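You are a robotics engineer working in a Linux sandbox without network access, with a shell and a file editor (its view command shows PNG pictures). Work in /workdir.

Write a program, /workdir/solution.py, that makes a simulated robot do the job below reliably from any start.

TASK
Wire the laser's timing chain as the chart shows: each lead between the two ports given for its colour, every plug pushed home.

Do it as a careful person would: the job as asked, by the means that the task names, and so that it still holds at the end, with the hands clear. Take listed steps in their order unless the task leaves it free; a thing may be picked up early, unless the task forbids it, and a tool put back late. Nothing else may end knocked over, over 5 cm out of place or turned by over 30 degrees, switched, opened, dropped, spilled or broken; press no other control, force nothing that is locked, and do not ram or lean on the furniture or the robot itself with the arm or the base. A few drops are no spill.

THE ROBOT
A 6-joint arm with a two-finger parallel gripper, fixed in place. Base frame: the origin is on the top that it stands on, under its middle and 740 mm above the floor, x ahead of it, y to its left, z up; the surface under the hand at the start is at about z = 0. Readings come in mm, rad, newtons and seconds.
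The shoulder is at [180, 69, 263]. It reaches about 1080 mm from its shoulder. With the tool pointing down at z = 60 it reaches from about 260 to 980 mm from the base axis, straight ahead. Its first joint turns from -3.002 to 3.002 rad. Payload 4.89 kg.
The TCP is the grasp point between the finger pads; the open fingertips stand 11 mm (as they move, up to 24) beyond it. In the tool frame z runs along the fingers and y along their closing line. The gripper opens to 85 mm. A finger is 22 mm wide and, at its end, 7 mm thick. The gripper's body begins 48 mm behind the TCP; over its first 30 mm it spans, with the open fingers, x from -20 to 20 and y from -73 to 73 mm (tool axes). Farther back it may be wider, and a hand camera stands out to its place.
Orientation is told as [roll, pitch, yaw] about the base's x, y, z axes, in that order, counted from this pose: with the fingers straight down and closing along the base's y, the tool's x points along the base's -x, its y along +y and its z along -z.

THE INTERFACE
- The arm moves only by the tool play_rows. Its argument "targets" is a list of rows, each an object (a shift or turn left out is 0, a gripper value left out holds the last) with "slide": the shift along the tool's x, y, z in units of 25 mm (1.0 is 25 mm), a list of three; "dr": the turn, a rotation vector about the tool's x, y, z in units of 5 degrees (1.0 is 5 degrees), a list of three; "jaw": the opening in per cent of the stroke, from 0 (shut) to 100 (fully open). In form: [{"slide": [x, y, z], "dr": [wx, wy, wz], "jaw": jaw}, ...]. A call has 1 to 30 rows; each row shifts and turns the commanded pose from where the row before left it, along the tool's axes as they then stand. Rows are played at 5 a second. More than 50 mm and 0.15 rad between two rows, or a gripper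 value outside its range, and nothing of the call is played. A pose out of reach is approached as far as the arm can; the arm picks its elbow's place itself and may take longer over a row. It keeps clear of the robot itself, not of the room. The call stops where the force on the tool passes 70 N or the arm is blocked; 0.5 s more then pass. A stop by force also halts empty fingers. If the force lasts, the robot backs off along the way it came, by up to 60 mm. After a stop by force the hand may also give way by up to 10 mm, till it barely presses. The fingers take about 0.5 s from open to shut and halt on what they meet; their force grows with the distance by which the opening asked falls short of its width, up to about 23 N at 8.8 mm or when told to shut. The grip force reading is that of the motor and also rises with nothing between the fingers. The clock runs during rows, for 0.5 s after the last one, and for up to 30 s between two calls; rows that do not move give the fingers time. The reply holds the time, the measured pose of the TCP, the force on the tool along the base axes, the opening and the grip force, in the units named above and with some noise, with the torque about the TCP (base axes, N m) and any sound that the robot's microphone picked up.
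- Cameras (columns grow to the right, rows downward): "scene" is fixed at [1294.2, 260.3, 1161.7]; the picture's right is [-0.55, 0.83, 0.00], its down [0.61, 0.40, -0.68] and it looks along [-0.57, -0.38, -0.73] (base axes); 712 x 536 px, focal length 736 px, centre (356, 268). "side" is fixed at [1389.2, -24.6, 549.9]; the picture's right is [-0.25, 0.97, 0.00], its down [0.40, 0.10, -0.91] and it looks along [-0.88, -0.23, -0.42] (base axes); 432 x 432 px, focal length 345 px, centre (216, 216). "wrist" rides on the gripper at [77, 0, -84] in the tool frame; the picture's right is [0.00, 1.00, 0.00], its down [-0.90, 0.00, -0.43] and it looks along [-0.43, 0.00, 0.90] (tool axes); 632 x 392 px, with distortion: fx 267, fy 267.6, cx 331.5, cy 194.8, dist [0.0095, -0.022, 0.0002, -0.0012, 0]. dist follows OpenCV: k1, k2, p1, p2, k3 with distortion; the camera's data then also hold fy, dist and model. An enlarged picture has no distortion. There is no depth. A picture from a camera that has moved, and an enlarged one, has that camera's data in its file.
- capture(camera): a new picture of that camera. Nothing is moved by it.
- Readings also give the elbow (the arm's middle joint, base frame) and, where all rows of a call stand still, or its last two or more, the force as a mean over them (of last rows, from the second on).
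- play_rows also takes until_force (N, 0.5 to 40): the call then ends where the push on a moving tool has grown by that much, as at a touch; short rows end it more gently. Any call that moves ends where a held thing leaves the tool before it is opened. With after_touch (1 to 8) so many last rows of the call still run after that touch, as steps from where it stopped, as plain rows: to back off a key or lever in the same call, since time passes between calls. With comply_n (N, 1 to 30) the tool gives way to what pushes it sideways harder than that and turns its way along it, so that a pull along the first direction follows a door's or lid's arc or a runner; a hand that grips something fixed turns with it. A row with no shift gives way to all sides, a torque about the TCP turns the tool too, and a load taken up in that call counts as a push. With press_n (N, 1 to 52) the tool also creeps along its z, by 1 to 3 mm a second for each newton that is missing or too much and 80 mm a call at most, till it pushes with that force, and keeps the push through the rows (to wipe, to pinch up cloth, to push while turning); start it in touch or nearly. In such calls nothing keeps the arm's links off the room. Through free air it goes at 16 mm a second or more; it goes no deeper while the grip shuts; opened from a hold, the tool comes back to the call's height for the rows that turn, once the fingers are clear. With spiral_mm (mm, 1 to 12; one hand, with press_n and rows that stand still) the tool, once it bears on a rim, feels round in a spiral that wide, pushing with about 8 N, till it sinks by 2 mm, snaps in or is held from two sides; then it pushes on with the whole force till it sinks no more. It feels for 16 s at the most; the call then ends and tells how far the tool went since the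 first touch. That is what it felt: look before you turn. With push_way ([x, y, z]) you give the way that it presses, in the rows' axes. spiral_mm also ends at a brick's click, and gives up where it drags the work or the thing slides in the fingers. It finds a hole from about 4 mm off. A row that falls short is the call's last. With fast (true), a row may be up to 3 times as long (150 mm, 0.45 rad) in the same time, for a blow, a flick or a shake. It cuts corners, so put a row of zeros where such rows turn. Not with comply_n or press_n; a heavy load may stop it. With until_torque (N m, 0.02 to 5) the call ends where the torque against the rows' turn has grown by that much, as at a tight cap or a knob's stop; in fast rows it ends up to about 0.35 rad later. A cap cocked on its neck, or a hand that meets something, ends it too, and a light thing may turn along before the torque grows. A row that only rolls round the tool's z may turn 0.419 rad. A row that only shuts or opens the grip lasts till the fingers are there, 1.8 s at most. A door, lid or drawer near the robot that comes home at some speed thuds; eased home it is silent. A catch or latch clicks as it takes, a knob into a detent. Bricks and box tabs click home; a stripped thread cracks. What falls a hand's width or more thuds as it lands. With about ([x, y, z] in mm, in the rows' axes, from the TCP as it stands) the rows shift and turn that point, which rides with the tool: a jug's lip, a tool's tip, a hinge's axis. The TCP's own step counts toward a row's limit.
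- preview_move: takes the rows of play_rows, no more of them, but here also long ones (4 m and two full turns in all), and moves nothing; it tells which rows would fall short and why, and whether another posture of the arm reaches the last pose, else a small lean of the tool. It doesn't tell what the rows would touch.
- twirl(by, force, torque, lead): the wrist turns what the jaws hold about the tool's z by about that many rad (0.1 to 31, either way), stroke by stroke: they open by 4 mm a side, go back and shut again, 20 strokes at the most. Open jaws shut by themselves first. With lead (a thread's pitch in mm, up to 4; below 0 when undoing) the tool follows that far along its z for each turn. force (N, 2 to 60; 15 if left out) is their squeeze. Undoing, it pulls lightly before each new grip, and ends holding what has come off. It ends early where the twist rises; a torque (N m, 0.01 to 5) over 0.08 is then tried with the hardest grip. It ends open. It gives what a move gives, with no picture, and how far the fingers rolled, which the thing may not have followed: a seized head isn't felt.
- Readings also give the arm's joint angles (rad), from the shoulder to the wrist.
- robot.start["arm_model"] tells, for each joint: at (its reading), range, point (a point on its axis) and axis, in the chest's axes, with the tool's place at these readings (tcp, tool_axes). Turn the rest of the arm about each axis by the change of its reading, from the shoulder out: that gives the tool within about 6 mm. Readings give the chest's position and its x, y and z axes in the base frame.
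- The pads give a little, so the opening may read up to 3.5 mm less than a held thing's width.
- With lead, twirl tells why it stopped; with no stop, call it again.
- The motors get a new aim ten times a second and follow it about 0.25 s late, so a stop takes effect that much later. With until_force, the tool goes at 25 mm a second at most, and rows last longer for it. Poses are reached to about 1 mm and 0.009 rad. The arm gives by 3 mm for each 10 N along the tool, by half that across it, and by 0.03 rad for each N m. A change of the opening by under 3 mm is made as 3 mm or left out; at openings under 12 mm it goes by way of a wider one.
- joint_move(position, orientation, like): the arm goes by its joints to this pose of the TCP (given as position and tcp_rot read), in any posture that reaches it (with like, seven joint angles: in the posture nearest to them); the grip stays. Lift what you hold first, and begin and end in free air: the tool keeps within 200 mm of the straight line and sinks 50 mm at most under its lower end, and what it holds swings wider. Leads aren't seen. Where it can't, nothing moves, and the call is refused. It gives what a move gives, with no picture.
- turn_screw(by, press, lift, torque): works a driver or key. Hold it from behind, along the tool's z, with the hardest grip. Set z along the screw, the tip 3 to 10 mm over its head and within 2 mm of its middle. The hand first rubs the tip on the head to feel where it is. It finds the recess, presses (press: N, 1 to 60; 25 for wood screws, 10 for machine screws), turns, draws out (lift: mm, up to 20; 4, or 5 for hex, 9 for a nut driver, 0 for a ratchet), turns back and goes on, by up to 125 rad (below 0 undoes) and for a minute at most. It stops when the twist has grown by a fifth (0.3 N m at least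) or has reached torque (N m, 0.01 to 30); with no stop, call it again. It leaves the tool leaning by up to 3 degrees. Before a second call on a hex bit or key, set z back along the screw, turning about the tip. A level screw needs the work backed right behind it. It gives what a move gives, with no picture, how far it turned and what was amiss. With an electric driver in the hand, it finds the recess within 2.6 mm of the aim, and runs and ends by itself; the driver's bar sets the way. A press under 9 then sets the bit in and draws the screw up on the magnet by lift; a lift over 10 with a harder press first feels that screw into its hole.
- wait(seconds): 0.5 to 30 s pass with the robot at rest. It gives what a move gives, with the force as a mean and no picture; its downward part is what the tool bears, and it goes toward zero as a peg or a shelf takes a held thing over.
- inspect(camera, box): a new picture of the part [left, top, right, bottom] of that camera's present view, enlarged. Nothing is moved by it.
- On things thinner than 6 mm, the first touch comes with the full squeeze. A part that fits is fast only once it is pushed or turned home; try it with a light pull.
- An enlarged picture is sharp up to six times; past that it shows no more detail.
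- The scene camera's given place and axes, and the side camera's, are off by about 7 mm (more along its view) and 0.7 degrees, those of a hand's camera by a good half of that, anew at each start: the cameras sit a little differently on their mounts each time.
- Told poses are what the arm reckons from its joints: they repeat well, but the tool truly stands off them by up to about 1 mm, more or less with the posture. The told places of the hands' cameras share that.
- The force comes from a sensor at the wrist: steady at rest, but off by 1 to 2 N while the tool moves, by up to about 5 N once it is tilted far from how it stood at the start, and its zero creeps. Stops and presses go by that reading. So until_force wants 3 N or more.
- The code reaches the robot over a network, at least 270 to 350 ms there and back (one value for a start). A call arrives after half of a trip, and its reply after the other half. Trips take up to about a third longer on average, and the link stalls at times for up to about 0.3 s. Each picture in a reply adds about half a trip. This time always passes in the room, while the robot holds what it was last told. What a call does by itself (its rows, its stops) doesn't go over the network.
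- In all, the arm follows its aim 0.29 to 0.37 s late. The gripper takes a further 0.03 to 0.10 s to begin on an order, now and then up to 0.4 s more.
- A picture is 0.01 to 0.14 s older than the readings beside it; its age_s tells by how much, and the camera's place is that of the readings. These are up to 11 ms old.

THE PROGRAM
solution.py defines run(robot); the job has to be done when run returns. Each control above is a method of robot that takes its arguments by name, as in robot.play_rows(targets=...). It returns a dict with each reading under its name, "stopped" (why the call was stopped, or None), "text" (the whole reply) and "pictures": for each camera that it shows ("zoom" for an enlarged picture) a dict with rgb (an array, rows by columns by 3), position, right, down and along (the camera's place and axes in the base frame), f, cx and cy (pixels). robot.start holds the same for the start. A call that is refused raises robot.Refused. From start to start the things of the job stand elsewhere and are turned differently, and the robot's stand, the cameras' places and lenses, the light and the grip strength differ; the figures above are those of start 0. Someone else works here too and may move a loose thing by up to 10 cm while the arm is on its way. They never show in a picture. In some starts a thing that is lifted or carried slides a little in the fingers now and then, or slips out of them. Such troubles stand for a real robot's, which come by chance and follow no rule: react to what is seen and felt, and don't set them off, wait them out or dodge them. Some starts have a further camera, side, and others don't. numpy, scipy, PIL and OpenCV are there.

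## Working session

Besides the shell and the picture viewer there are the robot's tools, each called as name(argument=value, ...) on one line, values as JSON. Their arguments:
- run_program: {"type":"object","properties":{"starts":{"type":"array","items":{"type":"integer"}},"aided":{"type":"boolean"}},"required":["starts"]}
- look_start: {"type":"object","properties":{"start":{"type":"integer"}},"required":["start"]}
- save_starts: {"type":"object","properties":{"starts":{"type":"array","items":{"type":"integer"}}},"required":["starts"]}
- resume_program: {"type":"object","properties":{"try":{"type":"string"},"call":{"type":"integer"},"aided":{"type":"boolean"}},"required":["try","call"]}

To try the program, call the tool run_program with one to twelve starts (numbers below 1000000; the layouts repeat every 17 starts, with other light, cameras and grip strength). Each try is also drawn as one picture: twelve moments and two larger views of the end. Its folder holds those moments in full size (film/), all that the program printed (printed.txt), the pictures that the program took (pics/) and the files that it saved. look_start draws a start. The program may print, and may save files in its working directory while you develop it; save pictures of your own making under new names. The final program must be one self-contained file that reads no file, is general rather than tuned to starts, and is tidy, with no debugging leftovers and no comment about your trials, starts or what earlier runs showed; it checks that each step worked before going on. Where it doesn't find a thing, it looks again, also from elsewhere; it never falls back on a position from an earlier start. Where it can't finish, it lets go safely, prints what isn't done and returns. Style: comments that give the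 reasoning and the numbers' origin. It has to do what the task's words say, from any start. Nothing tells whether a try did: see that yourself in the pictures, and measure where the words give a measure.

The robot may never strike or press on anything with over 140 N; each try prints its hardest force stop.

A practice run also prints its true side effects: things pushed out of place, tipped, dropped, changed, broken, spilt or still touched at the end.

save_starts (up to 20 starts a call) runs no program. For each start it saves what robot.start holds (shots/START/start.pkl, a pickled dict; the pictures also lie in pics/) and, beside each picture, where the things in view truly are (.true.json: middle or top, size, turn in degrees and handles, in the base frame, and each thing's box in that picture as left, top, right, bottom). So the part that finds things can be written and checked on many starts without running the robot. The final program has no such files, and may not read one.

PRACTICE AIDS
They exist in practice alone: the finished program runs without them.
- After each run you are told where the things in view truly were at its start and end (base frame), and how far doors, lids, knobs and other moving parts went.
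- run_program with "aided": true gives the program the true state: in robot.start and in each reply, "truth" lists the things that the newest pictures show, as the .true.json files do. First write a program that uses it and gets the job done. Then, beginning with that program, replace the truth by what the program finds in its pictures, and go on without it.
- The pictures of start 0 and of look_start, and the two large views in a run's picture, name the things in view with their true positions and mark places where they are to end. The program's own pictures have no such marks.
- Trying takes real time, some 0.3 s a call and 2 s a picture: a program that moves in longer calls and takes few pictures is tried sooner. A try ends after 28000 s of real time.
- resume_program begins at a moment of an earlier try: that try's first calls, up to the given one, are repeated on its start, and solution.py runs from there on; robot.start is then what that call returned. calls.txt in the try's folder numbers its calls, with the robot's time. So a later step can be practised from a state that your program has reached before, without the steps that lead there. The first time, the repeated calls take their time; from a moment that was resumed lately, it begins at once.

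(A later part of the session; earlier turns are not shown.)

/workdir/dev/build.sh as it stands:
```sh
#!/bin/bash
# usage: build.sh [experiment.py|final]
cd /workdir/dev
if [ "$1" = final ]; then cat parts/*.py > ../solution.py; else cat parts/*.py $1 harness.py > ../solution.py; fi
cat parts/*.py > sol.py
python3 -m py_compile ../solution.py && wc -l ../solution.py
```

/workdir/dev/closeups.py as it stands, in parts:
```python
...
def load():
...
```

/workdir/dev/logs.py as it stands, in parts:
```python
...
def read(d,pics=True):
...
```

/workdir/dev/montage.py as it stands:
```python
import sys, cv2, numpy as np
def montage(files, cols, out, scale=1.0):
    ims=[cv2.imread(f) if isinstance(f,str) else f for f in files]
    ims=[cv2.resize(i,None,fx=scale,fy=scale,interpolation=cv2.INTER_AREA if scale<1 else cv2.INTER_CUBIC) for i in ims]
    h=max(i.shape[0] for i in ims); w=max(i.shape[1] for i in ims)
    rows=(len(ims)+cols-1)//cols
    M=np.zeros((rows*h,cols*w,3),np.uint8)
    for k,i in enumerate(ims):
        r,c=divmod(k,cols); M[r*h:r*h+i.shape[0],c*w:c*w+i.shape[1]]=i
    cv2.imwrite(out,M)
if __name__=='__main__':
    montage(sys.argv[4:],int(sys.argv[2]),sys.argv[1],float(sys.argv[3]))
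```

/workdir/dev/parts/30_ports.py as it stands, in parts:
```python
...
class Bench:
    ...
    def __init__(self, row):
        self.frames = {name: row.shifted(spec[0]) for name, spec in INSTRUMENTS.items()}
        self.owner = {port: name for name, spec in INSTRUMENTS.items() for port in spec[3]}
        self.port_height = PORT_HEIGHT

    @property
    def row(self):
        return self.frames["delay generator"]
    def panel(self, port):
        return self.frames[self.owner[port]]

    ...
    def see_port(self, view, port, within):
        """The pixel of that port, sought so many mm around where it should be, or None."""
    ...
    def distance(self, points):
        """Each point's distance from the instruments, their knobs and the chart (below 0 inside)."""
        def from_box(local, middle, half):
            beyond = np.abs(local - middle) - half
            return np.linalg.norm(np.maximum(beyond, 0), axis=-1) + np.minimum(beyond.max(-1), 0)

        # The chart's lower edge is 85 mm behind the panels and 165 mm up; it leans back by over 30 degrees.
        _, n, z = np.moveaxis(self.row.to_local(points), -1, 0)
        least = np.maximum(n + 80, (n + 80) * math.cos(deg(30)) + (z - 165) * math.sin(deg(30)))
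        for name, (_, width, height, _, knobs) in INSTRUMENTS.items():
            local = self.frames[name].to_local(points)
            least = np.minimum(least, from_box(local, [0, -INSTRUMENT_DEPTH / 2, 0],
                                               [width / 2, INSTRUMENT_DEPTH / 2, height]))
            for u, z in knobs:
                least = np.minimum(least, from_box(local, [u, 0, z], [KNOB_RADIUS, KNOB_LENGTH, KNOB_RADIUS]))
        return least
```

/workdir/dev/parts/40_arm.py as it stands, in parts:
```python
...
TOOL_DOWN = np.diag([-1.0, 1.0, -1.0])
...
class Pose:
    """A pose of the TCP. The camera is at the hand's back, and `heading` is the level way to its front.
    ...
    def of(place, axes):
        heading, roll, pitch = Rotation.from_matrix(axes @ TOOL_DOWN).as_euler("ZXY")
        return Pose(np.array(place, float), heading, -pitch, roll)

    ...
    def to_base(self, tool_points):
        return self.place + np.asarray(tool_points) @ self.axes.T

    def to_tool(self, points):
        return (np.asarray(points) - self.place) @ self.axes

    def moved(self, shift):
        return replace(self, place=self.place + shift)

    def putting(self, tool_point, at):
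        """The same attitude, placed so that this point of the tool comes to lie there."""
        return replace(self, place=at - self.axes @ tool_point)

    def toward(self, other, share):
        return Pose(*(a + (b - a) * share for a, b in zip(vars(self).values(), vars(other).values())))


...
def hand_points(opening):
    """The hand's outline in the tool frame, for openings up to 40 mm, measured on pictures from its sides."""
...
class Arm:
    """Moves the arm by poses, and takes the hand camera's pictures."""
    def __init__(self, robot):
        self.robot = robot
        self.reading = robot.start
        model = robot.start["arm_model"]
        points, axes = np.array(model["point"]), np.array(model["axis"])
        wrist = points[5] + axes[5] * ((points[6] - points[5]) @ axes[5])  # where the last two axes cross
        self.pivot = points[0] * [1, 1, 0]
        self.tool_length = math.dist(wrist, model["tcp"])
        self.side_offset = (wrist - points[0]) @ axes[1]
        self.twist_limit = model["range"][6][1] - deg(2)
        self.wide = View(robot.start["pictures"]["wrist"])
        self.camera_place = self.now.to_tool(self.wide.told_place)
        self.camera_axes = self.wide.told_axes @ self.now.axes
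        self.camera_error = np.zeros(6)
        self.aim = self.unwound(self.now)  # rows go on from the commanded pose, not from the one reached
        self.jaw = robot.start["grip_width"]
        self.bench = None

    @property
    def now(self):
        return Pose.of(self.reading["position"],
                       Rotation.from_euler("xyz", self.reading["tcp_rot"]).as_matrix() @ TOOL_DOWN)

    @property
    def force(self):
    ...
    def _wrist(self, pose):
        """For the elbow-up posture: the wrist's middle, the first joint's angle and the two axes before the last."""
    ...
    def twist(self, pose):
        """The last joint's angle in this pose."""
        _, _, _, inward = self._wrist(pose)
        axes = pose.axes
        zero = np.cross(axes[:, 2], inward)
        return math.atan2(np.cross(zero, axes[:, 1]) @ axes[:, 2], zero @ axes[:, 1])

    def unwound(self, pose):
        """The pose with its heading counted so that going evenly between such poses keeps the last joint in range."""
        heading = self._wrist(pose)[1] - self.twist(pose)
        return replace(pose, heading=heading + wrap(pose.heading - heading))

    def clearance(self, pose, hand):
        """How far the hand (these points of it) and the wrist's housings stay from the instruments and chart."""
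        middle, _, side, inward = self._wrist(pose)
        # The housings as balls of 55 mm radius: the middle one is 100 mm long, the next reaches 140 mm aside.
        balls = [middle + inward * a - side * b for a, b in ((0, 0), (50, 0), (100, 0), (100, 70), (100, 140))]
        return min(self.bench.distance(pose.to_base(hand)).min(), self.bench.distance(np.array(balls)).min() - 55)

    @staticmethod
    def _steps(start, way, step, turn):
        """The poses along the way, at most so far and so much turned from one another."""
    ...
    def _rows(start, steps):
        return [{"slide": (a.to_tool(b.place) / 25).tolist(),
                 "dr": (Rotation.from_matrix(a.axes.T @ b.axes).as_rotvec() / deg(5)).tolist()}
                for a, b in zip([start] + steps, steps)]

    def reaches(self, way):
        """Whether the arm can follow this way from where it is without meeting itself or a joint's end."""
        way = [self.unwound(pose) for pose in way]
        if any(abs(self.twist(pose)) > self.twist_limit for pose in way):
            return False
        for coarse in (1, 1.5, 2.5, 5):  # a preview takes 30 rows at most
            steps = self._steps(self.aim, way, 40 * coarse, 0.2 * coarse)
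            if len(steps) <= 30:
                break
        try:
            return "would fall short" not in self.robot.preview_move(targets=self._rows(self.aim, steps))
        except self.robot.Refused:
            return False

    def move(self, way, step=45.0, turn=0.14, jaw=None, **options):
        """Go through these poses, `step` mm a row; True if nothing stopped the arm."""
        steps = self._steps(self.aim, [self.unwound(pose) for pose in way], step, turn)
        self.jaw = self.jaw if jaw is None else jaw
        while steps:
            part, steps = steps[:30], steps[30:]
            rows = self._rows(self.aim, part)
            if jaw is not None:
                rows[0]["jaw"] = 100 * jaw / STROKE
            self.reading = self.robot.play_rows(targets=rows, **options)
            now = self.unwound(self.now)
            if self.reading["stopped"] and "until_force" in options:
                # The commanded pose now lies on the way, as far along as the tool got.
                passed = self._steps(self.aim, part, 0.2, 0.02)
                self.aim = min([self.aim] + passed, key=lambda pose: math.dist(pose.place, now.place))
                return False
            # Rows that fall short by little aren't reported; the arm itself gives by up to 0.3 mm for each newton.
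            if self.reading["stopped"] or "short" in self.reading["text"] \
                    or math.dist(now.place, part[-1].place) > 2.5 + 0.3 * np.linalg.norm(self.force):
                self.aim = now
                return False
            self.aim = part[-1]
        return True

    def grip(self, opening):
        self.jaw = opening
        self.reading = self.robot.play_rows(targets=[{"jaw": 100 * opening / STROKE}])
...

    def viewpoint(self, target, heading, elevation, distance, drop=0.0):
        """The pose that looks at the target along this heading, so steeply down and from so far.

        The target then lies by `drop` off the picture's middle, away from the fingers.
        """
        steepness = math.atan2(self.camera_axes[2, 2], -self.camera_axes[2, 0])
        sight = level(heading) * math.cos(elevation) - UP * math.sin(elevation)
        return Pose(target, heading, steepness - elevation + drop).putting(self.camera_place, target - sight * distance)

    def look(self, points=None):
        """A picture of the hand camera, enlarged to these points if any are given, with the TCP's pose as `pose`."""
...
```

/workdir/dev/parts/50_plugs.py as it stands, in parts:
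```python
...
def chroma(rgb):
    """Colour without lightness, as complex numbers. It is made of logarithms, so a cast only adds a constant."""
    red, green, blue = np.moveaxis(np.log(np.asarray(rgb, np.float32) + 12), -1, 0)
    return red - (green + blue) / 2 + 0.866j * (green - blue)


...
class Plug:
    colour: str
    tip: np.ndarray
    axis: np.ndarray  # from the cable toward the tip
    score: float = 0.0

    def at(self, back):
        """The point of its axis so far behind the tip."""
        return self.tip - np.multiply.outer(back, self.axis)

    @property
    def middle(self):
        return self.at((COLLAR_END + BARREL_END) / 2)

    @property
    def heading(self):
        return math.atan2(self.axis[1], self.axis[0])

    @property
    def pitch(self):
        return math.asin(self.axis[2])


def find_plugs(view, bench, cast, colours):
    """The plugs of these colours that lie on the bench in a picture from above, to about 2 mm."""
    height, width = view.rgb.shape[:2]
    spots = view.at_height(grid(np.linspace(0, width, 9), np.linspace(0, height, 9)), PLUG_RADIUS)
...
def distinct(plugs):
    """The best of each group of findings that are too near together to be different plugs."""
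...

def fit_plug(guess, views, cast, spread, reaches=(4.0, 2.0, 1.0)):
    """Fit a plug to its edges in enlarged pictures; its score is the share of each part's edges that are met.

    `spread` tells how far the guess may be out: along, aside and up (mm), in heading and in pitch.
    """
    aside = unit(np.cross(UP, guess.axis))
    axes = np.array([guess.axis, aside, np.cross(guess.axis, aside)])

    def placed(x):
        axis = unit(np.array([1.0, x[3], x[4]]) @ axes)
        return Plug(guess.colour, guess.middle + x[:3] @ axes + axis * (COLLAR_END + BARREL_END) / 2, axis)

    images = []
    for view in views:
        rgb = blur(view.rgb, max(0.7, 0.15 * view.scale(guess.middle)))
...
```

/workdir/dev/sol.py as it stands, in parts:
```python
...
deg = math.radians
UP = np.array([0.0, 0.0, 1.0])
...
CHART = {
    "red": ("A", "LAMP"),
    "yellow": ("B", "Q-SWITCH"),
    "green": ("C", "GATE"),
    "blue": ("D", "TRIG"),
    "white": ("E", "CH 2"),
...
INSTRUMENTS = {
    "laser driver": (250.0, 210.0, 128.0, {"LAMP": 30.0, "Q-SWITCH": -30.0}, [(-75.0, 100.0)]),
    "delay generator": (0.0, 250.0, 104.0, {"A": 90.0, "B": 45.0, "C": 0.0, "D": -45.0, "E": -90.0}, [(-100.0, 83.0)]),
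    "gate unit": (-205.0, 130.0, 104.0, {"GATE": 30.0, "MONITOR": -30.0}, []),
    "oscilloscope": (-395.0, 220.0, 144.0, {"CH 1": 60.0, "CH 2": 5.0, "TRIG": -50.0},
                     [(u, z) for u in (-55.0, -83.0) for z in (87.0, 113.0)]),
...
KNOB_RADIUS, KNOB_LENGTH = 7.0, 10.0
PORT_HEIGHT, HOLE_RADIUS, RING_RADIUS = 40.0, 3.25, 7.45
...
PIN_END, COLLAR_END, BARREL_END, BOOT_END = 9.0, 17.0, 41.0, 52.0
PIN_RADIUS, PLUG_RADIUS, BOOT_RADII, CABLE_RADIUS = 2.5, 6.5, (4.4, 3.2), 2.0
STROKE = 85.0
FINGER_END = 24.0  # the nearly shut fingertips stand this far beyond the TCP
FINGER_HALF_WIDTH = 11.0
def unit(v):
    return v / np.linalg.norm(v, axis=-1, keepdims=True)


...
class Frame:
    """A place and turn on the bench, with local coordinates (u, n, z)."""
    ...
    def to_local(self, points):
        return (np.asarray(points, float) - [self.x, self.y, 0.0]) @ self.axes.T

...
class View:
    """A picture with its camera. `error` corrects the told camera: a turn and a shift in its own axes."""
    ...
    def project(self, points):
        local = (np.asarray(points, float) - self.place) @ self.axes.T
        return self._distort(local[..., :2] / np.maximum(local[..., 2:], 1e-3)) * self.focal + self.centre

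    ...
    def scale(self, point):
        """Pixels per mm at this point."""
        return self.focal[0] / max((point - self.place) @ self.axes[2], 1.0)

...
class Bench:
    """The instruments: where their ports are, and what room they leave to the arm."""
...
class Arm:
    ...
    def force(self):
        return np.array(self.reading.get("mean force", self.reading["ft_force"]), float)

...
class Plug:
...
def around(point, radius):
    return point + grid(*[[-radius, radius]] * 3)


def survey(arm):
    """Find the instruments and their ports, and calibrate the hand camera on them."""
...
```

View /workdir/dev/m1.png

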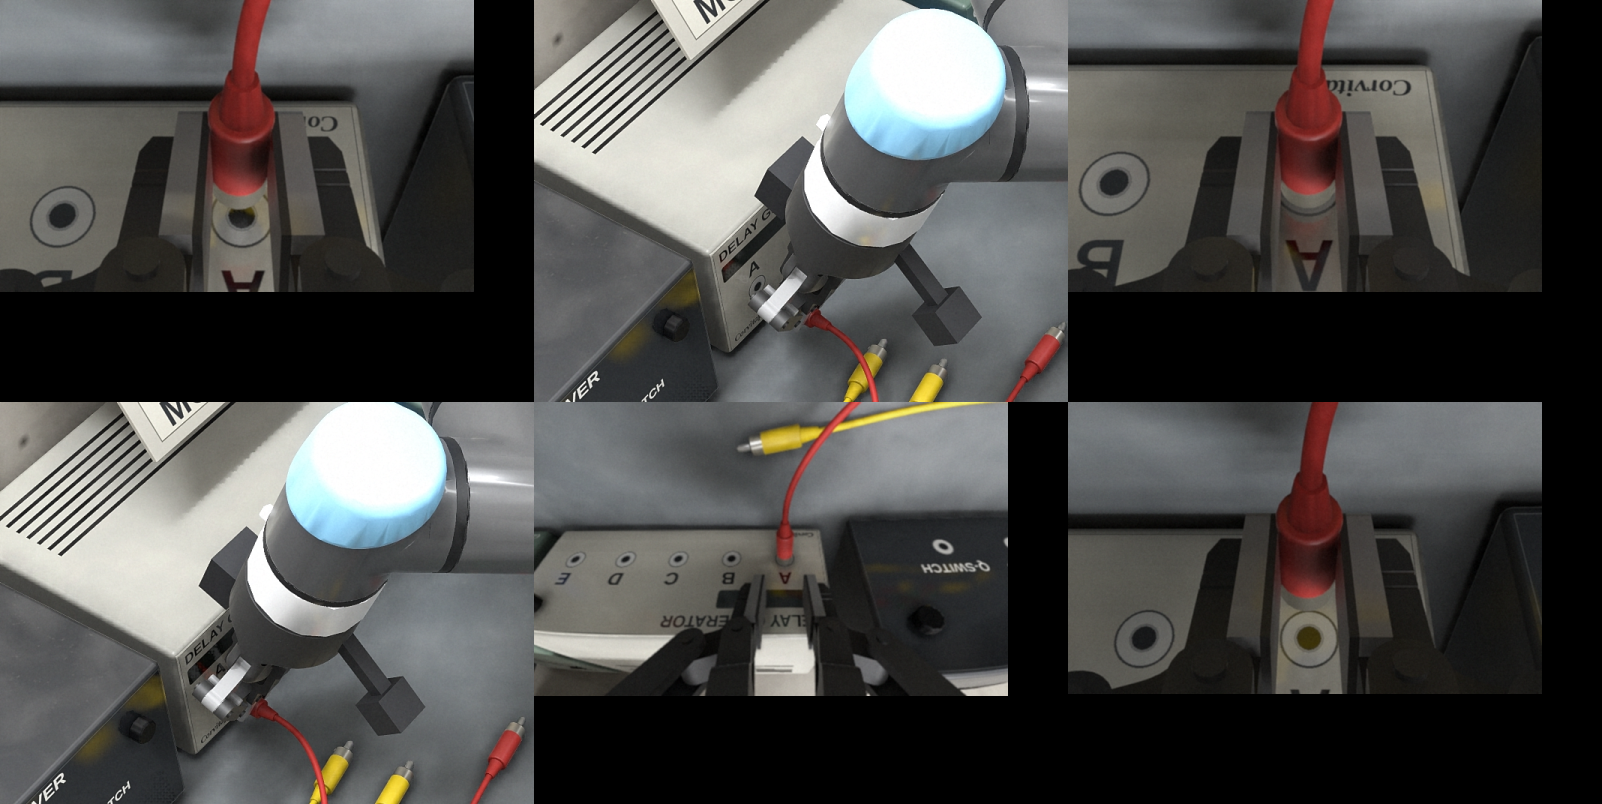

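```bash
cd /workdir; head -12 runs/015_start0/calls.txt | cut -c1-160; tail -2 runs/015_start0/calls.txt | cut -c1-160; for d in runs/015_* runs/010_*; do echo $d $(stat -c %y $d/solution.py | cut -c12-19) $(stat -c %y $d/printed.txt | cut -c12-19) $(grep real $d/printed.txt) $(tail -1 $d/calls.txt | cut -c1-60); done; python3 dev/logs.py 015_start0 1 8 | cut -c1-220
```

```text
1 1.0 s preview_move
2 4.3 s play_rows
3 4.6 s inspect
4 5.3 s preview_move
5 7.8 s play_rows
6 8.1 s inspect
7 8.7 s preview_move
8 10.7 s play_rows
9 11.0 s inspect
10 11.7 s preview_move
11 15.0 s play_rows
12 15.3 s inspect
117 122.0 s play_rows
118 122.4 s inspect
runs/015_start0 05:13:20 05:14:07 222220222222real 46 s, cpu 6 s 118 122.4 s inspect
runs/015_start10 05:13:14 05:13:58 222200222222real 43 s, cpu 6 s 117 118.3 s inspect
runs/015_start13 05:13:14 05:13:58 002202222222real 44 s, cpu 7 s 126 116.8 s inspect
runs/015_start26 05:13:13 05:13:56 002222222222real 43 s, cpu 6 s 112 110.0 s inspect
runs/015_start28 05:13:14 05:14:03 222222222222real 48 s, cpu 7 s 139 121.0 s inspect
runs/010_start10 04:58:15 04:58:43 True True True True True True real 28 s, cpu 4 s 57 63.4 s capture
runs/010_start11 04:58:26 04:58:53 True True True True True True real 26 s, cpu 4 s 57 59.1 s capture
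runs/010_start12 04:58:23 04:58:53 True True True True True True real 28 s, cpu 4 s 57 60.7 s capture
runs/010_start13 04:58:14 04:58:43 True True True True True True real 28 s, cpu 4 s 62 60.9 s capture
runs/010_start14 04:58:14 04:58:42 True True True True True True real 27 s, cpu 4 s 57 63.4 s capture
runs/010_start15 04:58:18 04:58:45 True True True True True True real 27 s, cpu 4 s 57 57.5 s capture
runs/010_start16 04:58:22 04:58:52 True True True True True True real 29 s, cpu 4 s 62 65.2 s capture
runs/010_start9 04:58:23 04:58:53 True True True True True True real 28 s, cpu 4 s 57 64.5 s capture
1 preview 9 every row is in reach
2 play_rows 12 {} t 4.3 [469.1, -306.5, 202.8] [0.002, -0.466, -1.557] F [2.2, 1.4, -2.0] w 85.1  {}
3 inspect {'camera': 'wrist', 'box': [139, 77, 523, 315]}
4 preview 9 every row is in reach
5 play_rows 8 {} t 7.8 [150.5, -348.6, 184.9] [0.007, -0.34, -1.567] F [2.3, 1.2, -0.7] w 85.1  {}
6 inspect {'camera': 'wrist', 'box': [198, 106, 461, 269]}
7 preview 5 every row is in reach
```

```bash
cd /workdir/dev; python3 - <<'EOF'
import re
p='parts/40_arm.py'; s=open(p).read()
s=s.replace('''        self.aim = self.unwound(self.now)  # rows go on from the commanded pose, not from the one reached
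        self.jaw = robot.start["grip_width"]
        self.bench = None

    @property
    def now(self):
        return Pose.of(self.reading["position"],
                       Rotation.from_euler("xyz", self.reading["tcp_rot"]).as_matrix() @ TOOL_DOWN)
''','''        self.bench = None
        self.held = None  # the plug between the fingers, in the tool frame

    @property
    def now(self):
        axes = Rotation.from_euler("xyz", self.reading["tcp_rot"]).as_matrix() @ TOOL_DOWN
        return self.unwound(Pose.of(self.reading["position"], axes))
''')
s=s.replace('''    def clearance(self, pose, hand):
        """How far the hand (these points of it) and the wrist's housings stay from the instruments and chart."""
        middle, _, side, inward = self._wrist(pose)
        # The housings as balls of 55 mm radius: the middle one is 100 mm long, the next reaches 140 mm aside.
        balls = [middle + inward * a - side * b for a, b in ((0, 0), (50, 0), (100, 0), (100, 70), (100, 140))]
        return min(self.bench.distance(pose.to_base(hand)).min(), self.bench.distance(np.array(balls)).min() - 55)
''','''    @property
    def outline(self):
        """Points of the hand and of what it holds, in the tool frame."""
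        hand = hand_points(min(self.width, 40.0))
        return hand if self.held is None else np.concatenate([hand, self.held.at(np.array([0.0, BOOT_END]))])

    def clearance(self, pose, hand):
        """How far the hand (these points of it) and the wrist's housings stay from everything but loose leads."""
        middle, _, side, inward = self._wrist(pose)
        # The housings as balls of 55 mm radius: the middle one is 100 mm long, the next reaches 140 mm aside.
        balls = np.array([middle + inward * a - side * b for a, b in ((0, 0), (50, 0), (100, 0), (100, 70), (100, 140))])
        points = pose.to_base(hand)
        knuckles = points[hand[:, 2] < -13]  # only the pads may come near the bench top
        return min(self.bench.distance(points).min(), knuckles[:, 2].min(),
                   self.bench.distance(balls).min() - 55, balls[:, 2].min() - 55)
''')
a=s.index('    def reaches(self, way):'); b=s.index('    def viewpoint(')
s=s[:a]+'''    def reaches(self, way):
        """Whether the arm can follow this way from where it is without meeting itself or a joint's end."""
        start, way = self.now, [self.unwound(pose) for pose in way]
        if any(abs(self.twist(pose)) > self.twist_limit for pose in way):
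            return False
        for coarse in (1, 1.5, 2.5, 5):  # a preview takes 30 rows at most
            steps = self._steps(start, way, 40 * coarse, 0.2 * coarse)
            if len(steps) <= 30:
                break
        try:
            return "would fall short" not in self.robot.preview_move(targets=self._rows(start, steps))
        except self.robot.Refused:
            return False

    def move(self, way, step=45.0, turn=0.14, jaw=None, **options):
        """Go through these poses, `step` mm a row; True if nothing stopped the arm."""
        start = self.now
        steps = self._steps(start, [self.unwound(pose) for pose in way], step, turn)
        while steps:
            part, steps = steps[:30], steps[30:]
            rows = self._rows(start, part)
            if jaw is not None:
                rows[0]["jaw"] = 100 * jaw / STROKE
            self.reading = self.robot.play_rows(targets=rows, **options)
            if self.reading["stopped"] or "short" in self.reading["text"]:
                return False
            start = part[-1]
        return True

    def grip(self, opening):
        self.reading = self.robot.play_rows(targets=[{"jaw": 100 * opening / STROKE}])

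    def rest(self):
        """Stand still for a moment; the force then read is a mean."""
        self.reading = self.robot.wait(seconds=0.5)

    def route(self, goal, via=(), margin=12.0):
        """A way by these poses to the goal that is clear and that the arm can follow, or None."""
        goal, hand, via = self.unwound(goal), self.outline, [self.unwound(pose) for pose in via]
        if abs(self.twist(goal)) > self.twist_limit:
            return None
        start = via[-1] if via else self.now
        margin = min(margin, self.clearance(start, hand) - 1, self.clearance(goal, hand) - 1)
        # If the straight way won't do, go by the open middle of the bench, lower or higher.
        half = start.toward(goal, 0.5)
        u, n, z = self.bench.row.to_local(half.place)
        detours = [[self.unwound(replace(half, place=self.bench.row.to_base([max(u, least_u), max(n, least_n), z + up])))]
                   for least_u, least_n, up in ((-500, 130, 0), (-150, 130, 30), (-50, 200, 60), (50, 250, 150))]
        for way in [[]] + detours:
            way = way + [goal]
            if all(self.clearance(pose, hand) >= margin for pose in self._steps(start, way, 20.0, 0.15)) \\
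                    and self.reaches(via + way):
                return via + way
        return None

    def travel(self, goals, least_clearance=15.0, **how):
        """Go to the first of these poses that is clear and in reach; True if the arm got there."""
        hand = self.outline
        for goal in goals:
            way = self.route(goal) if self.clearance(goal, hand) >= least_clearance else None
            if way:
                return self.move(way, **how)
        return False

'''+s[b:]
s=s.replace('''        self.wide = View(robot.start["pictures"]["wrist"])''','''        self.wide = View(robot.start["pictures"]["wrist"])''')
open(p,'w').write(s)

p='parts/30_ports.py'; s=open(p).read()
s=s.replace('''        self.port_height = PORT_HEIGHT

''','''        self.port_height = PORT_HEIGHT
        self.filled = set()  # the ports that have their plugs

''',1)
s=s.replace('''"""Each point's distance from the instruments, their knobs and the chart (below 0 inside)."""''','''"""Each point's distance from the instruments, their knobs and plugs, and the chart (below 0 inside)."""''')
s=s.replace('''        for name, (_, width, height, _, knobs) in INSTRUMENTS.items():
            local''','''        for name, (_, width, height, ports, knobs) in INSTRUMENTS.items():
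            local''')
s=s.replace('''[KNOB_RADIUS, KNOB_LENGTH, KNOB_RADIUS]))
''','''[KNOB_RADIUS, KNOB_LENGTH, KNOB_RADIUS]))
            for port in self.filled & ports.keys():
                least = np.minimum(least, from_box(local, [ports[port], 0, PORT_HEIGHT],
                                                   [PLUG_RADIUS, BOOT_END - PIN_END, PLUG_RADIUS]))
''')
open(p,'w').write(s)

p='parts/50_plugs.py'; s=open(p).read()
s=s.replace('''    @property
    def pitch(self):
        return math.asin(self.axis[2])
''','''    @property
    def pitch(self):
        return math.asin(self.axis[2])

    def in_tool(self, pose):
        return replace(self, tip=pose.to_tool(self.tip), axis=self.axis @ pose.axes)

    def in_base(self, pose):
        return replace(self, tip=pose.to_base(self.tip), axis=pose.axes @ self.axis)
''')
s=s.replace('''def fit_plug(guess, views, cast, spread, reaches=(4.0, 2.0, 1.0)):
    """Fit a plug to its edges in enlarged pictures; its score is the share of each part's edges that are met.

    `spread` tells how far the guess may be out: along, aside and up (mm), in heading and in pitch.
    """
    aside = unit(np.cross(UP, guess.axis))
''','''def fit_plug(guess, views, cast, spread, up=UP, reaches=(4.0, 2.0, 1.0)):
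    """Fit a plug to its edges in enlarged pictures; its score is the share of each part's edges that are met.

    `spread` tells how far the guess may be out: along, aside and up (mm), in heading and in pitch.
    """
    aside = unit(np.cross(up, guess.axis))
''')
open(p,'w').write(s)
EOF
cat > exp_one.py <<'EOF'

CORNER = np.array([FINGER_HALF_WIDTH, 0.0, FINGER_END])
def run(robot):
    import pickle
    arm=Arm(robot)
    bench=survey(arm)
    row=bench.row
    views=[]
    for u,n in [(-130,130),(-130,300),(70,300),(70,130)]:
        t=row.to_base([u,n,6.5])
        ok=arm.travel([arm.viewpoint(t,row.inward-deg(a),deg(e),d,deg(16)) for a,e,d in [(0,85,320),(30,85,320),(60,85,330),(0,90,350)]])
        views.append(View(robot.inspect(camera='wrist',box=[150,0,512,225])['pictures']['zoom'],arm.camera_error))
    tints=np.concatenate([chroma(v.rgb[::4,::4]).ravel() for v in views]); cast=np.median(tints.real)+1j*np.median(tints.imag)
    D=distinct([p for v in views for p in find_plugs(v,bench,cast,CHART)])
    arm.grip(24)
    p=[p for p in D if p.colour=='yellow'][0]; port='B'
    vs=[]
    for ys in ((55,-55,35,-35),(0,)):
        if arm.travel([Pose(np.zeros(3),p.heading,deg(20)).putting(np.array([8,y,75.]),p.at(32)) for y in ys],least_clearance=8):
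            vs.append(arm.look([around(p.at(5),14),around(p.at(50),14)]))
    p=fit_plug(p,vs,cast,np.array([4,3,1,deg(6),deg(3)])); print(p)
    c=p.at(38)-5.5*UP; c[2]=max(c[2],1)
    g=Pose(c,p.heading,deg(20)).putting(CORNER,c)
    print(arm.move([g.moved(UP*40)]), arm.now.place-g.place)
    print(arm.move([g],until_force=6), arm.now.place-g.place, arm.force)
    arm.grip(0); arm.rest(); print(arm.width,arm.force)
    held=p.in_tool(arm.now); print('held',held)
    def see():
        q=arm.held.in_base(arm.now)
        v=arm.look([around(q.at(-10),12),around(q.at(52),10)])
        q=fit_plug(arm.held.in_base(v.pose),[v],cast,np.array([2,.7,1.2,deg(1),deg(4)]),-v.pose.axes[:,2])
        h=q.in_tool(v.pose); print('  seen tip',h.tip,'tilt %.1f'%math.degrees(math.asin(h.axis[2])),'yaw %.1f'%math.degrees(h.axis[1]),h.score)
        return v,h
    arm.held=held
    see()
    print(arm.move([g.moved(UP*90)],until_force=8),arm.force)
    see()
    f=bench.panel(port)
    def at(n,up=0):
        return Pose(np.zeros(3),f.inward,math.asin(arm.held.axis[2])).putting(arm.held.tip,bench.port(port)+f.axes[1]*n+UP*up)
    print(arm.travel([at(80,60)],until_force=8),arm.reading['clock'],arm.force)
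    print(arm.move([at(16)],until_force=8),arm.reading['clock'],arm.force)
    v,arm.held=see()
    px=bench.see_port(v,port,6); print('port px',px,v.project(bench.port(port)),v.scale(bench.port(port)))
    print('CALLS',robot.calls)
    arm.robot=None
    pickle.dump((vars(arm)|{'bench':None,'wide':vars(arm.wide),'held':vars(arm.held)},{k:vars(f) for k,f in bench.frames.items()},bench.port_height,cast,px,vars(v)|{'pose':vars(v.pose)}),open('state.pkl','wb'))
EOF
./build.sh exp_one.py
```

```text
967 ../solution.py
```

run_program(starts=[0], aided=true)

```text
start 0: the program ran to its end; ended at 84 s after 69 calls; force stops 0; side effects: tc yellow a is still touched; picture: runs/016_start0/film.png
truly, at the start (base frame, mm): green lead middle [746.0, -208.0, 3.0]; green plug middle [610.0, -123.0, 6.0], turned 63.0 degrees; green plug middle [592.0, -162.0, 6.0], turned 65.0 degrees; white lead middle [364.0, -169.0, 3.0]; white plug middle [476.0, -55.0, 7.0], turned -65.0 degrees; white plug middle [502.0, -89.0, 7.0], turned -130.0 degrees; red lead middle [726.0, -263.0, 3.0]; red plug middle [571.0, -246.0, 6.0], turned -93.0 degrees; red plug middle [564.0, -275.0, 6.0], turned -90.0 degrees; orange lead middle [276.0, -120.0, 4.0]; orange plug middle [424.0, -187.0, 7.0], turned 25.0 degrees; orange plug middle [396.0, -225.0, 7.0], turned -118.0 degrees; yellow lead middle [782.0, -323.0, 3.0]; yellow plug middle [622.0, -331.0, 7.0], turned 93.0 degrees; yellow plug middle [630.0, -373.0, 7.0], turned 59.0 degrees; blue lead middle [194.0, -388.0, 3.0]
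truly, at the end (base frame, mm): green lead middle [742.0, -210.0, 3.0]; green plug middle [610.0, -123.0, 6.0], turned 63.0 degrees; green plug middle [590.0, -157.0, 7.0], turned 67.0 degrees; white lead middle [364.0, -169.0, 3.0]; white plug middle [476.0, -55.0, 7.0], turned -65.0 degrees; white plug middle [502.0, -89.0, 7.0], turned -130.0 degrees; red lead middle [718.0, -271.0, 3.0]; red plug middle [557.0, -268.0, 6.0], turned -89.0 degrees; red plug middle [562.0, -282.0, 6.0], turned -95.0 degrees; orange lead middle [276.0, -120.0, 4.0]; orange plug middle [424.0, -187.0, 7.0], turned 25.0 degrees; orange plug middle [396.0, -225.0, 7.0], turned -118.0 degrees; yellow lead middle [664.0, -278.0, 11.0]; yellow plug middle [589.0, -413.0, 39.0], turned -2.0 degrees; yellow plug middle [614.0, -423.0, 7.0], turned -41.0 degrees; blue lead middle [194.0, -388.0, 3.0]
Plug(colour='yellow', tip=array([ 596.72, -335.82,    7.48]), axis=array([-0.98, -0.19,  0.  ]), score=array([1.  , 0.82, 1.  , 0.92, 0.77, 0.71, 0.86]))
True [ 0.09 -0.42 40.3 ]
True [-0.21 -0.02  0.1 ] [ 1.3  0.6 -0.1]
12.9 [ 1.25  0.38 -0.04]
held Plug(colour='yellow', tip=array([-26.28,   0.04,  31.76]), axis=array([-0.94, -0.  ,  0.34]), score=array([1.  , 0.82, 1.  , 0.92, 0.77, 0.71, 0.86]))
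  seen tip [-26.21   1.04  31.69] tilt 18.5 yaw 2.1 [0.73 0.55 1.   0.75 0.46 0.29 0.14]
True [ 0.8  0.7 -1.4]
  seen tip [-26.96   1.17  32.57] tilt 18.6 yaw 2.3 [0.45 0.73 0.85 0.5  0.62 0.29 0.43]
True 78.6 [ 1.5  0.4 -1.9]
True 83.1 [ 1.1  0.8 -0.8]
  seen tip [-27.6    0.81  32.2 ] tilt 17.5 yaw 1.5 [0.82 0.91 0.77 0.75 0.46 0.43 0.14]
port px [312.97 321.4 ] [313.52 321.  ] 4.923456155667984
CALLS 69
real 45 s, cpu 5 s
```

```bash
cd /workdir; ls runs/016_start0/pics | tail -10 | tr '\n' ' '; python3 dev/montage.py dev/m1.png 3 0.85 $(ls runs/016_start0/pics/*zoom.png | tail -5) $(ls runs/016_start0/film/* | tail -1)
```

```text
065_zoom.json 065_zoom.png 069_zoom.json 069_zoom.png 075_zoom.json 075_zoom.png 078_zoom.json 078_zoom.png 083_zoom.json 083_zoom.png 
```

View /workdir/dev/m1.png

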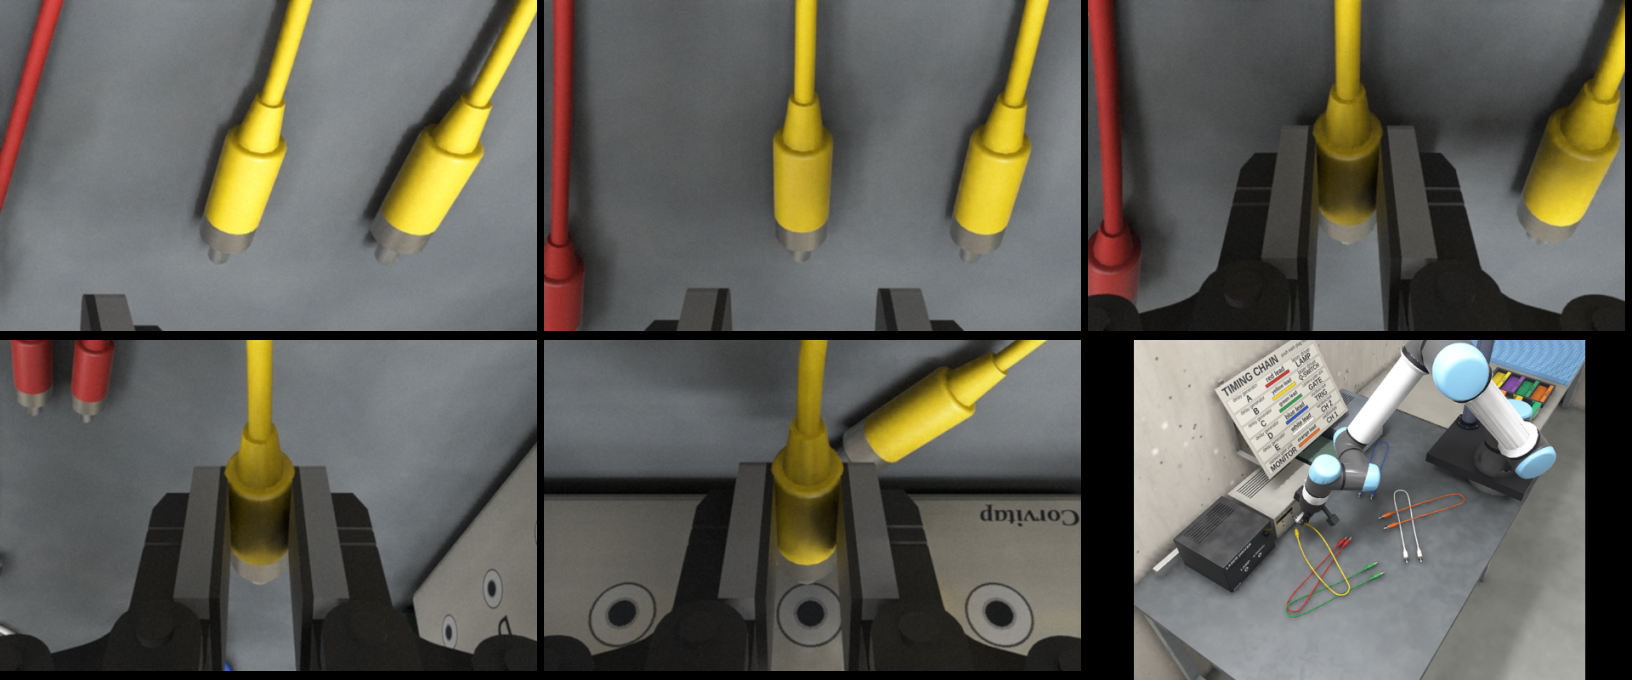

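```bash
cd /workdir/dev; cp ../runs/016_start0/state.pkl state016.pkl; cat > exp_tol.py <<'EOF'

def restore(robot,path):
    import pickle
    a,frames,ph,cast,px,v=pickle.load(open(path,'rb'))
    arm=Arm.__new__(Arm); arm.__dict__.update(a); arm.robot=robot
    w=View.__new__(View); w.__dict__.update(arm.wide); arm.wide=w
    arm.held=Plug(**arm.held)
    b=arm.bench=Bench(Frame(0,0,0)); b.frames={k:Frame(**f) for k,f in frames.items()}; b.port_height=ph
    return arm,b,cast
def run(robot):
    arm,bench,cast=restore(robot,'/workdir/dev/state016.pkl')
    arm.rest()
    port='B'; f=bench.panel(port)
    arm.held=Plug('yellow',np.array([-26.3,0,31.8]),np.array([-math.cos(deg(20)),0,math.sin(deg(20))]))
    def at(n,du=0,dz=0,dt=0,dh=0):
        return Pose(np.zeros(3),f.inward+deg(dh),deg(20+dt)).putting(arm.held.tip,bench.port(port)+f.axes[1]*n+UP*dz+f.axes[0]*du)
    def tip(): return ((arm.now.to_base(arm.held.tip)-bench.port(port))@f.axes.T).round(1)
    def F(): return (arm.force@f.axes.T).round(1)
    for du,dz in ((5,0),(3,0),(2,0),(0,3),(0,-3),(0,2),(0,-2),(1.2,0),(0,0)):
        arm.move([at(5,du,dz)]); arm.move([at(3,du,dz)]); t0=tip()
        ok=arm.move([at(-16,du,dz)],step=2,until_force=26); t1=tip()
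        print((du,dz),t0,'->',t1,ok,F())
        if t1[1]<-5:
            arm.look([around(arm.held.in_base(arm.now).at(b),12) for b in (-5,52)])
            for k in range(14):
                arm.move([arm.now.moved(f.axes[1]*1.0)]); print('   pull',tip(),F())
                if k>3 and abs(F()[1])<2: break
        arm.move([arm.now.moved(f.axes[1]*14)])
    arm.look([around(arm.held.in_base(arm.now).at(b),12) for b in (-5,52)])
EOF
./build.sh exp_tol.py
```

```text
949 ../solution.py
```

resume_program(try="016_start0", call=69, aided=true)

```text
start 0: the program ran to its end; ended at 218 s after 106 calls; force stops 0; side effects: tc yellow a is still touched; picture: runs/017_start0/film.png
truly, at the start (base frame, mm): green lead middle [746.0, -208.0, 3.0]; green plug middle [610.0, -123.0, 6.0], turned 63.0 degrees; green plug middle [592.0, -162.0, 6.0], turned 65.0 degrees; white lead middle [364.0, -169.0, 3.0]; white plug middle [476.0, -55.0, 7.0], turned -65.0 degrees; white plug middle [502.0, -89.0, 7.0], turned -130.0 degrees; red lead middle [726.0, -263.0, 3.0]; red plug middle [571.0, -246.0, 6.0], turned -93.0 degrees; red plug middle [564.0, -275.0, 6.0], turned -90.0 degrees; orange lead middle [276.0, -120.0, 4.0]; orange plug middle [424.0, -187.0, 7.0], turned 25.0 degrees; orange plug middle [396.0, -225.0, 7.0], turned -118.0 degrees; yellow lead middle [782.0, -323.0, 3.0]; yellow plug middle [622.0, -331.0, 7.0], turned 93.0 degrees; yellow plug middle [630.0, -373.0, 7.0], turned 59.0 degrees; blue lead middle [194.0, -388.0, 3.0]
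truly, at the end (base frame, mm): green lead middle [742.0, -208.0, 3.0]; green plug middle [609.0, -119.0, 7.0], turned 68.0 degrees; green plug middle [591.0, -156.0, 7.0], turned 67.0 degrees; white lead middle [364.0, -169.0, 3.0]; white plug middle [476.0, -55.0, 7.0], turned -65.0 degrees; white plug middle [502.0, -89.0, 7.0], turned -130.0 degrees; red lead middle [718.0, -271.0, 3.0]; red plug middle [557.0, -268.0, 6.0], turned -89.0 degrees; red plug middle [562.0, -282.0, 6.0], turned -94.0 degrees; orange lead middle [276.0, -120.0, 4.0]; orange plug middle [424.0, -187.0, 7.0], turned 25.0 degrees; orange plug middle [396.0, -225.0, 7.0], turned -118.0 degrees; yellow lead middle [648.0, -277.0, 13.0]; yellow plug middle [589.0, -419.0, 41.0], turned -122.0 degrees; yellow plug middle [611.0, -432.0, 6.0], turned 148.0 degrees; blue lead middle [194.0, -388.0, 3.0]
[-5.   5.1  3.1]
   pull [  1.2 -11.8   0.1] [-3.   2.7  2.5]
   pull [  1.2 -11.9   0.2] [-3.1 -0.6  1.5]
(2, 0) [2.2 3.3 0.1] -> [  1.  -11.9   0.1] True [-1.1 11.7  1.9]
   pull [  1.  -11.9   0.1] [-1.5  9.9  1.5]
   pull [  1.1 -12.    0.1] [0.1 7.4 1. ]
   pull [  1.  -11.9   0.1] [-0.3  3.8  0.3]
   pull [  1.  -11.9   0.1] [-0.4  3.9  0.6]
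   pull [  1.  -11.9   0.2] [-0.7 -0.2 -0.4]
(0, 3) [0.3 3.1 3.4] -> [  1.2 -11.2   0.6] True [ 3.  14.  -3.1]
   pull [  1.2 -11.3   0.6] [ 3.8 12.  -1.8]
   pull [  1.1 -11.3   0.7] [ 3.6  8.3 -2.6]
   pull [  1.2 -11.3   0.7] [ 5.5  5.7 -5.2]
   pull [  1.1 -11.3   0.7] [ 3.4  4.  -5.1]
   pull [  1.1 -11.3   0.7] [ 5.2  1.6 -5.7]
(0, -3) [-0.4  3.2 -3.2] -> [ 0.3 -7.8 -2.6] True [ 0.2 25.6  3.3]
   pull [ 0.2 -7.8 -2.6] [-0.1 22.2  2.5]
   pull [ 0.2 -7.8 -2.6] [ 2.  19.3  1.2]
   pull [ 0.2 -7.7 -2.6] [ 1.1 15.7  0.7]
   pull [ 0.2 -7.7 -2.6] [ 1.1 15.8  0.8]
   pull [ 0.3 -7.8 -2.5] [ 0.4 11.9  0.4]
   pull [ 0.3 -7.8 -2.6] [ 1.9 10.2 -0.7]
   pull [ 0.2 -7.8 -2.5] [ 1.9  6.4 -1.5]
   pull [ 0.2 -7.8 -2.5] [ 2.   6.5 -1.3]
   pull [ 0.1 -7.8 -2.3] [ 1.2  2.  -1.6]
   pull [-0.6 -6.8 -2.2] [ 1.6  0.7 -2.3]
(0, 2) [0.1 3.3 1.7] -> [  0.8 -11.1   1.2] True [ 2.6 13.9 -0.5]
   pull [  0.7 -11.1   1.1] [ 2.  11.6 -0.8]
   pull [  0.7 -11.1   1.2] [ 3.8  9.1 -1.5]
   pull [  0.8 -11.1   1.2] [ 3.   5.6 -2.4]
   pull [  0.8 -11.1   1.2] [ 2.9  5.5 -2.5]
   pull [  0.7 -11.2   1.3] [ 2.3  1.4 -3.3]
(0, -2) [ 0.6  3.  -2. ] -> [ 0.5 -7.7 -2.7] True [ 0.8 24.5  2.9]
   pull [ 0.3 -7.8 -2.7] [-0.1 21.2  2.2]
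   pull [ 0.4 -7.7 -2.7] [ 1.4 18.9  1.7]
   pull [ 0.4 -7.8 -2.6] [ 1.2 15.1  1.1]
   pull [ 0.4 -7.8 -2.6] [ 1.1 15.1  1. ]
   pull [ 0.3 -7.7 -2.6] [ 0.6 11.6  0.5]
   pull [ 0.4 -7.7 -2.6] [ 2.   9.1 -0.2]
   pull [ 0.3 -7.8 -2.6] [ 1.6  5.4 -0.9]
   pull [-0.1 -7.7 -2.6] [ 2.   3.7 -1.4]
   pull [-0.2 -7.9 -2.4] [ 1.2  1.3 -1.5]
(1.2, 0) [1.1 3.1 0.4] -> [  0.8 -12.3   0.2] True [-0.5 12.7  2.9]
   pull [  0.7 -12.4   0.2] [-0.   8.4  2.3]
   pull [  0.7 -12.4   0.2] [0.1 8.3 2.2]
   pull [  0.7 -12.4   0.3] [-0.1  4.7  1.6]
   pull [  0.7 -12.4   0.3] [1.1 2.2 1.1]
   pull [  0.9 -12.    0.2] [ 0.5 -0.7  0.8]
(0, 0) [0.  3.3 0. ] -> [  0.9 -12.5   0.3] True [ 3.7 12.7  1. ]
   pull [  0.8 -12.4   0.3] [ 2.2 10.2  2.4]
   pull [  0.8 -12.4   0.3] [4.5 7.  0. ]
   pull [  0.7 -12.5   0.3] [2.5 6.  0.1]
   pull [  0.8 -12.4   0.3] [ 4.4  3.2 -0.5]
   pull [  0.7 -12.4   0.4] [ 4.  -0.6 -0.9]
real 89 s, cpu 1 s
```

```bash
cd /workdir; head -14 runs/017_start0/printed.txt; python3 dev/montage.py dev/m1.png 5 0.55 $(ls runs/017_start0/pics/*zoom.png | tail -10)
```

```text
(5, 0) [ 5.   2.7 -0.4] -> [ 5.2 -7.4 -0.9] True [ 1.3 24.   1.6]
   pull [ 5.1 -7.4 -0.9] [ 0.9 24.4  1.9]
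   pull [ 5.1 -7.3 -0.9] [ 1.3 20.3  0.6]
   pull [ 5.2 -7.4 -0.9] [ 1.  16.5  0.3]
   pull [ 5.1 -7.3 -0.9] [ 2.7 14.1 -0.7]
   pull [ 5.1 -7.4 -0.9] [ 0.7 12.6 -0.1]
   pull [ 5.  -7.4 -0.9] [ 2.1 10.2 -1. ]
   pull [ 5.1 -7.4 -0.8] [ 1.5  6.3 -1.6]
   pull [ 5.  -7.3 -0.7] [ 2.7  3.9 -1.9]
   pull [ 5.2 -7.4 -0.3] [ 1.1  3.  -2.2]
   pull [ 5.1 -7.3  1.1] [ 2.3  1.3 -1.7]
(3, 0) [ 2.9  3.6 -0.1] -> [ 3.  -7.8 -1.5] True [-2.3 23.9  3.2]
   pull [  1.2 -11.9   0.1] [-4.5 11.9  3.8]
   pull [  1.2 -11.9   0. ] [-4.1  9.4  3.7]
```

View /workdir/dev/m1.png

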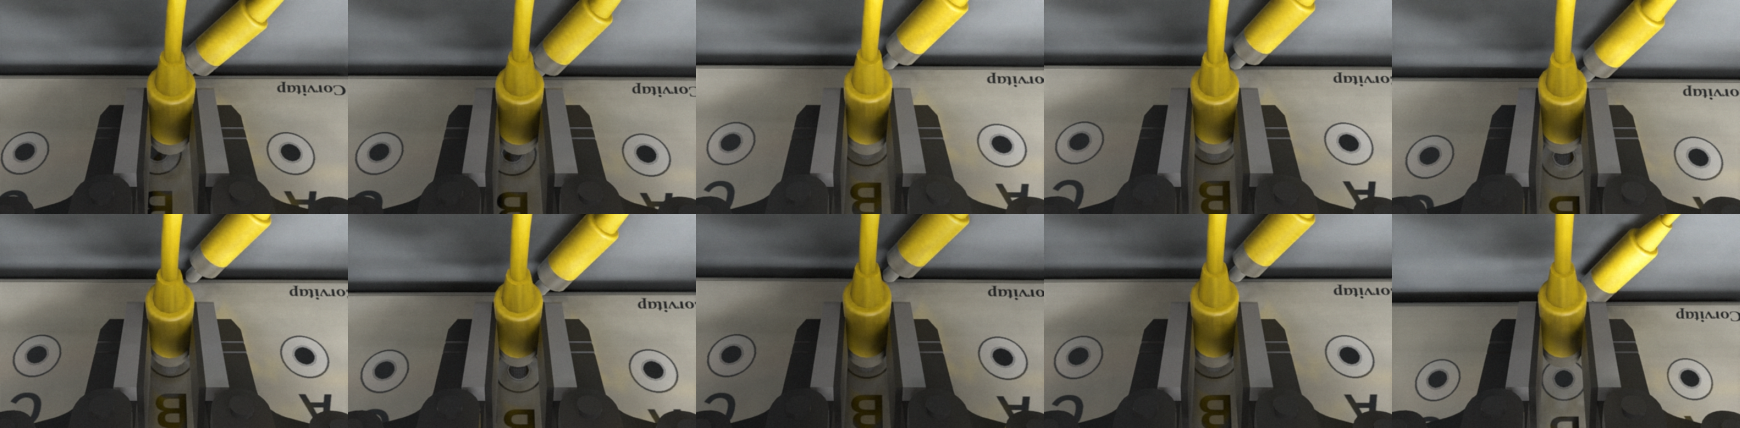

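```bash
cd /workdir; python3 - <<'EOF'
import cv2,glob,numpy as np
f=sorted(glob.glob('runs/017_start0/pics/*zoom.png'))[-10:]
ims=[cv2.imread(x)[20:380,200:430] for x in [sorted(glob.glob('runs/016_start0/pics/*zoom.png'))[-1],f[0],f[2],f[4],f[8],f[9]]]
im=np.hstack(ims); im=(255*(im/255.)**0.6).astype(np.uint8)
cv2.imwrite('dev/m1.png',cv2.resize(im,None,fx=1.3,fy=1.3,interpolation=cv2.INTER_CUBIC))
EOF
python3 dev/logs.py 017_start0 0 9 | cut -c1-200
```

```text
0 start 0 {} t 83.4 [588.8, -403.8, 60.0] [-0.002, -0.347, -1.573] F [1.1, 0.7, -0.8] w 12.9  {'2.91 times; it has an f, cx and cy of its own': ''}
1 wait 0 {'seconds': 0.5} t 84.9 [588.9, -403.8, 60.0] [-0.002, -0.347, -1.573] F [1.2, 0.7, -1.2] w 12.9  {}
2 play_rows 1 {} t 86.1 [594.3, -414.8, 60.3] [-0.002, -0.347, -1.573] F [1.2, 0.9, -1.8] w 12.9  {}
3 play_rows 1 {} t 87.2 [594.3, -417.4, 60.1] [-0.002, -0.347, -1.573] F [1.5, 1.0, -1.8] w 12.9  {}
4 play_rows 10 {'until_force': 26} t 90.2 [594.2, -427.8, 60.2] [0.0, -0.33, -1.567] F [1.3, 24.0, 1.6] w 12.9  {}
5 inspect {'camera': 'wrist', 'box': [225, 173, 447, 311]}
6 play_rows 1 {} t 91.9 [594.1, -427.8, 60.2] [0.0, -0.33, -1.567] F [0.9, 24.4, 1.9] w 12.9  {}
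7 play_rows 1 {} t 93.0 [594.1, -427.7, 60.1] [0.0, -0.333, -1.569] F [1.3, 20.3, 0.6] w 12.9  {}
8 play_rows 1 {} t 94.2 [594.2, -427.7, 60.0] [0.0, -0.337, -1.569] F [1.0, 16.5, 0.3] w 12.9  {}
```

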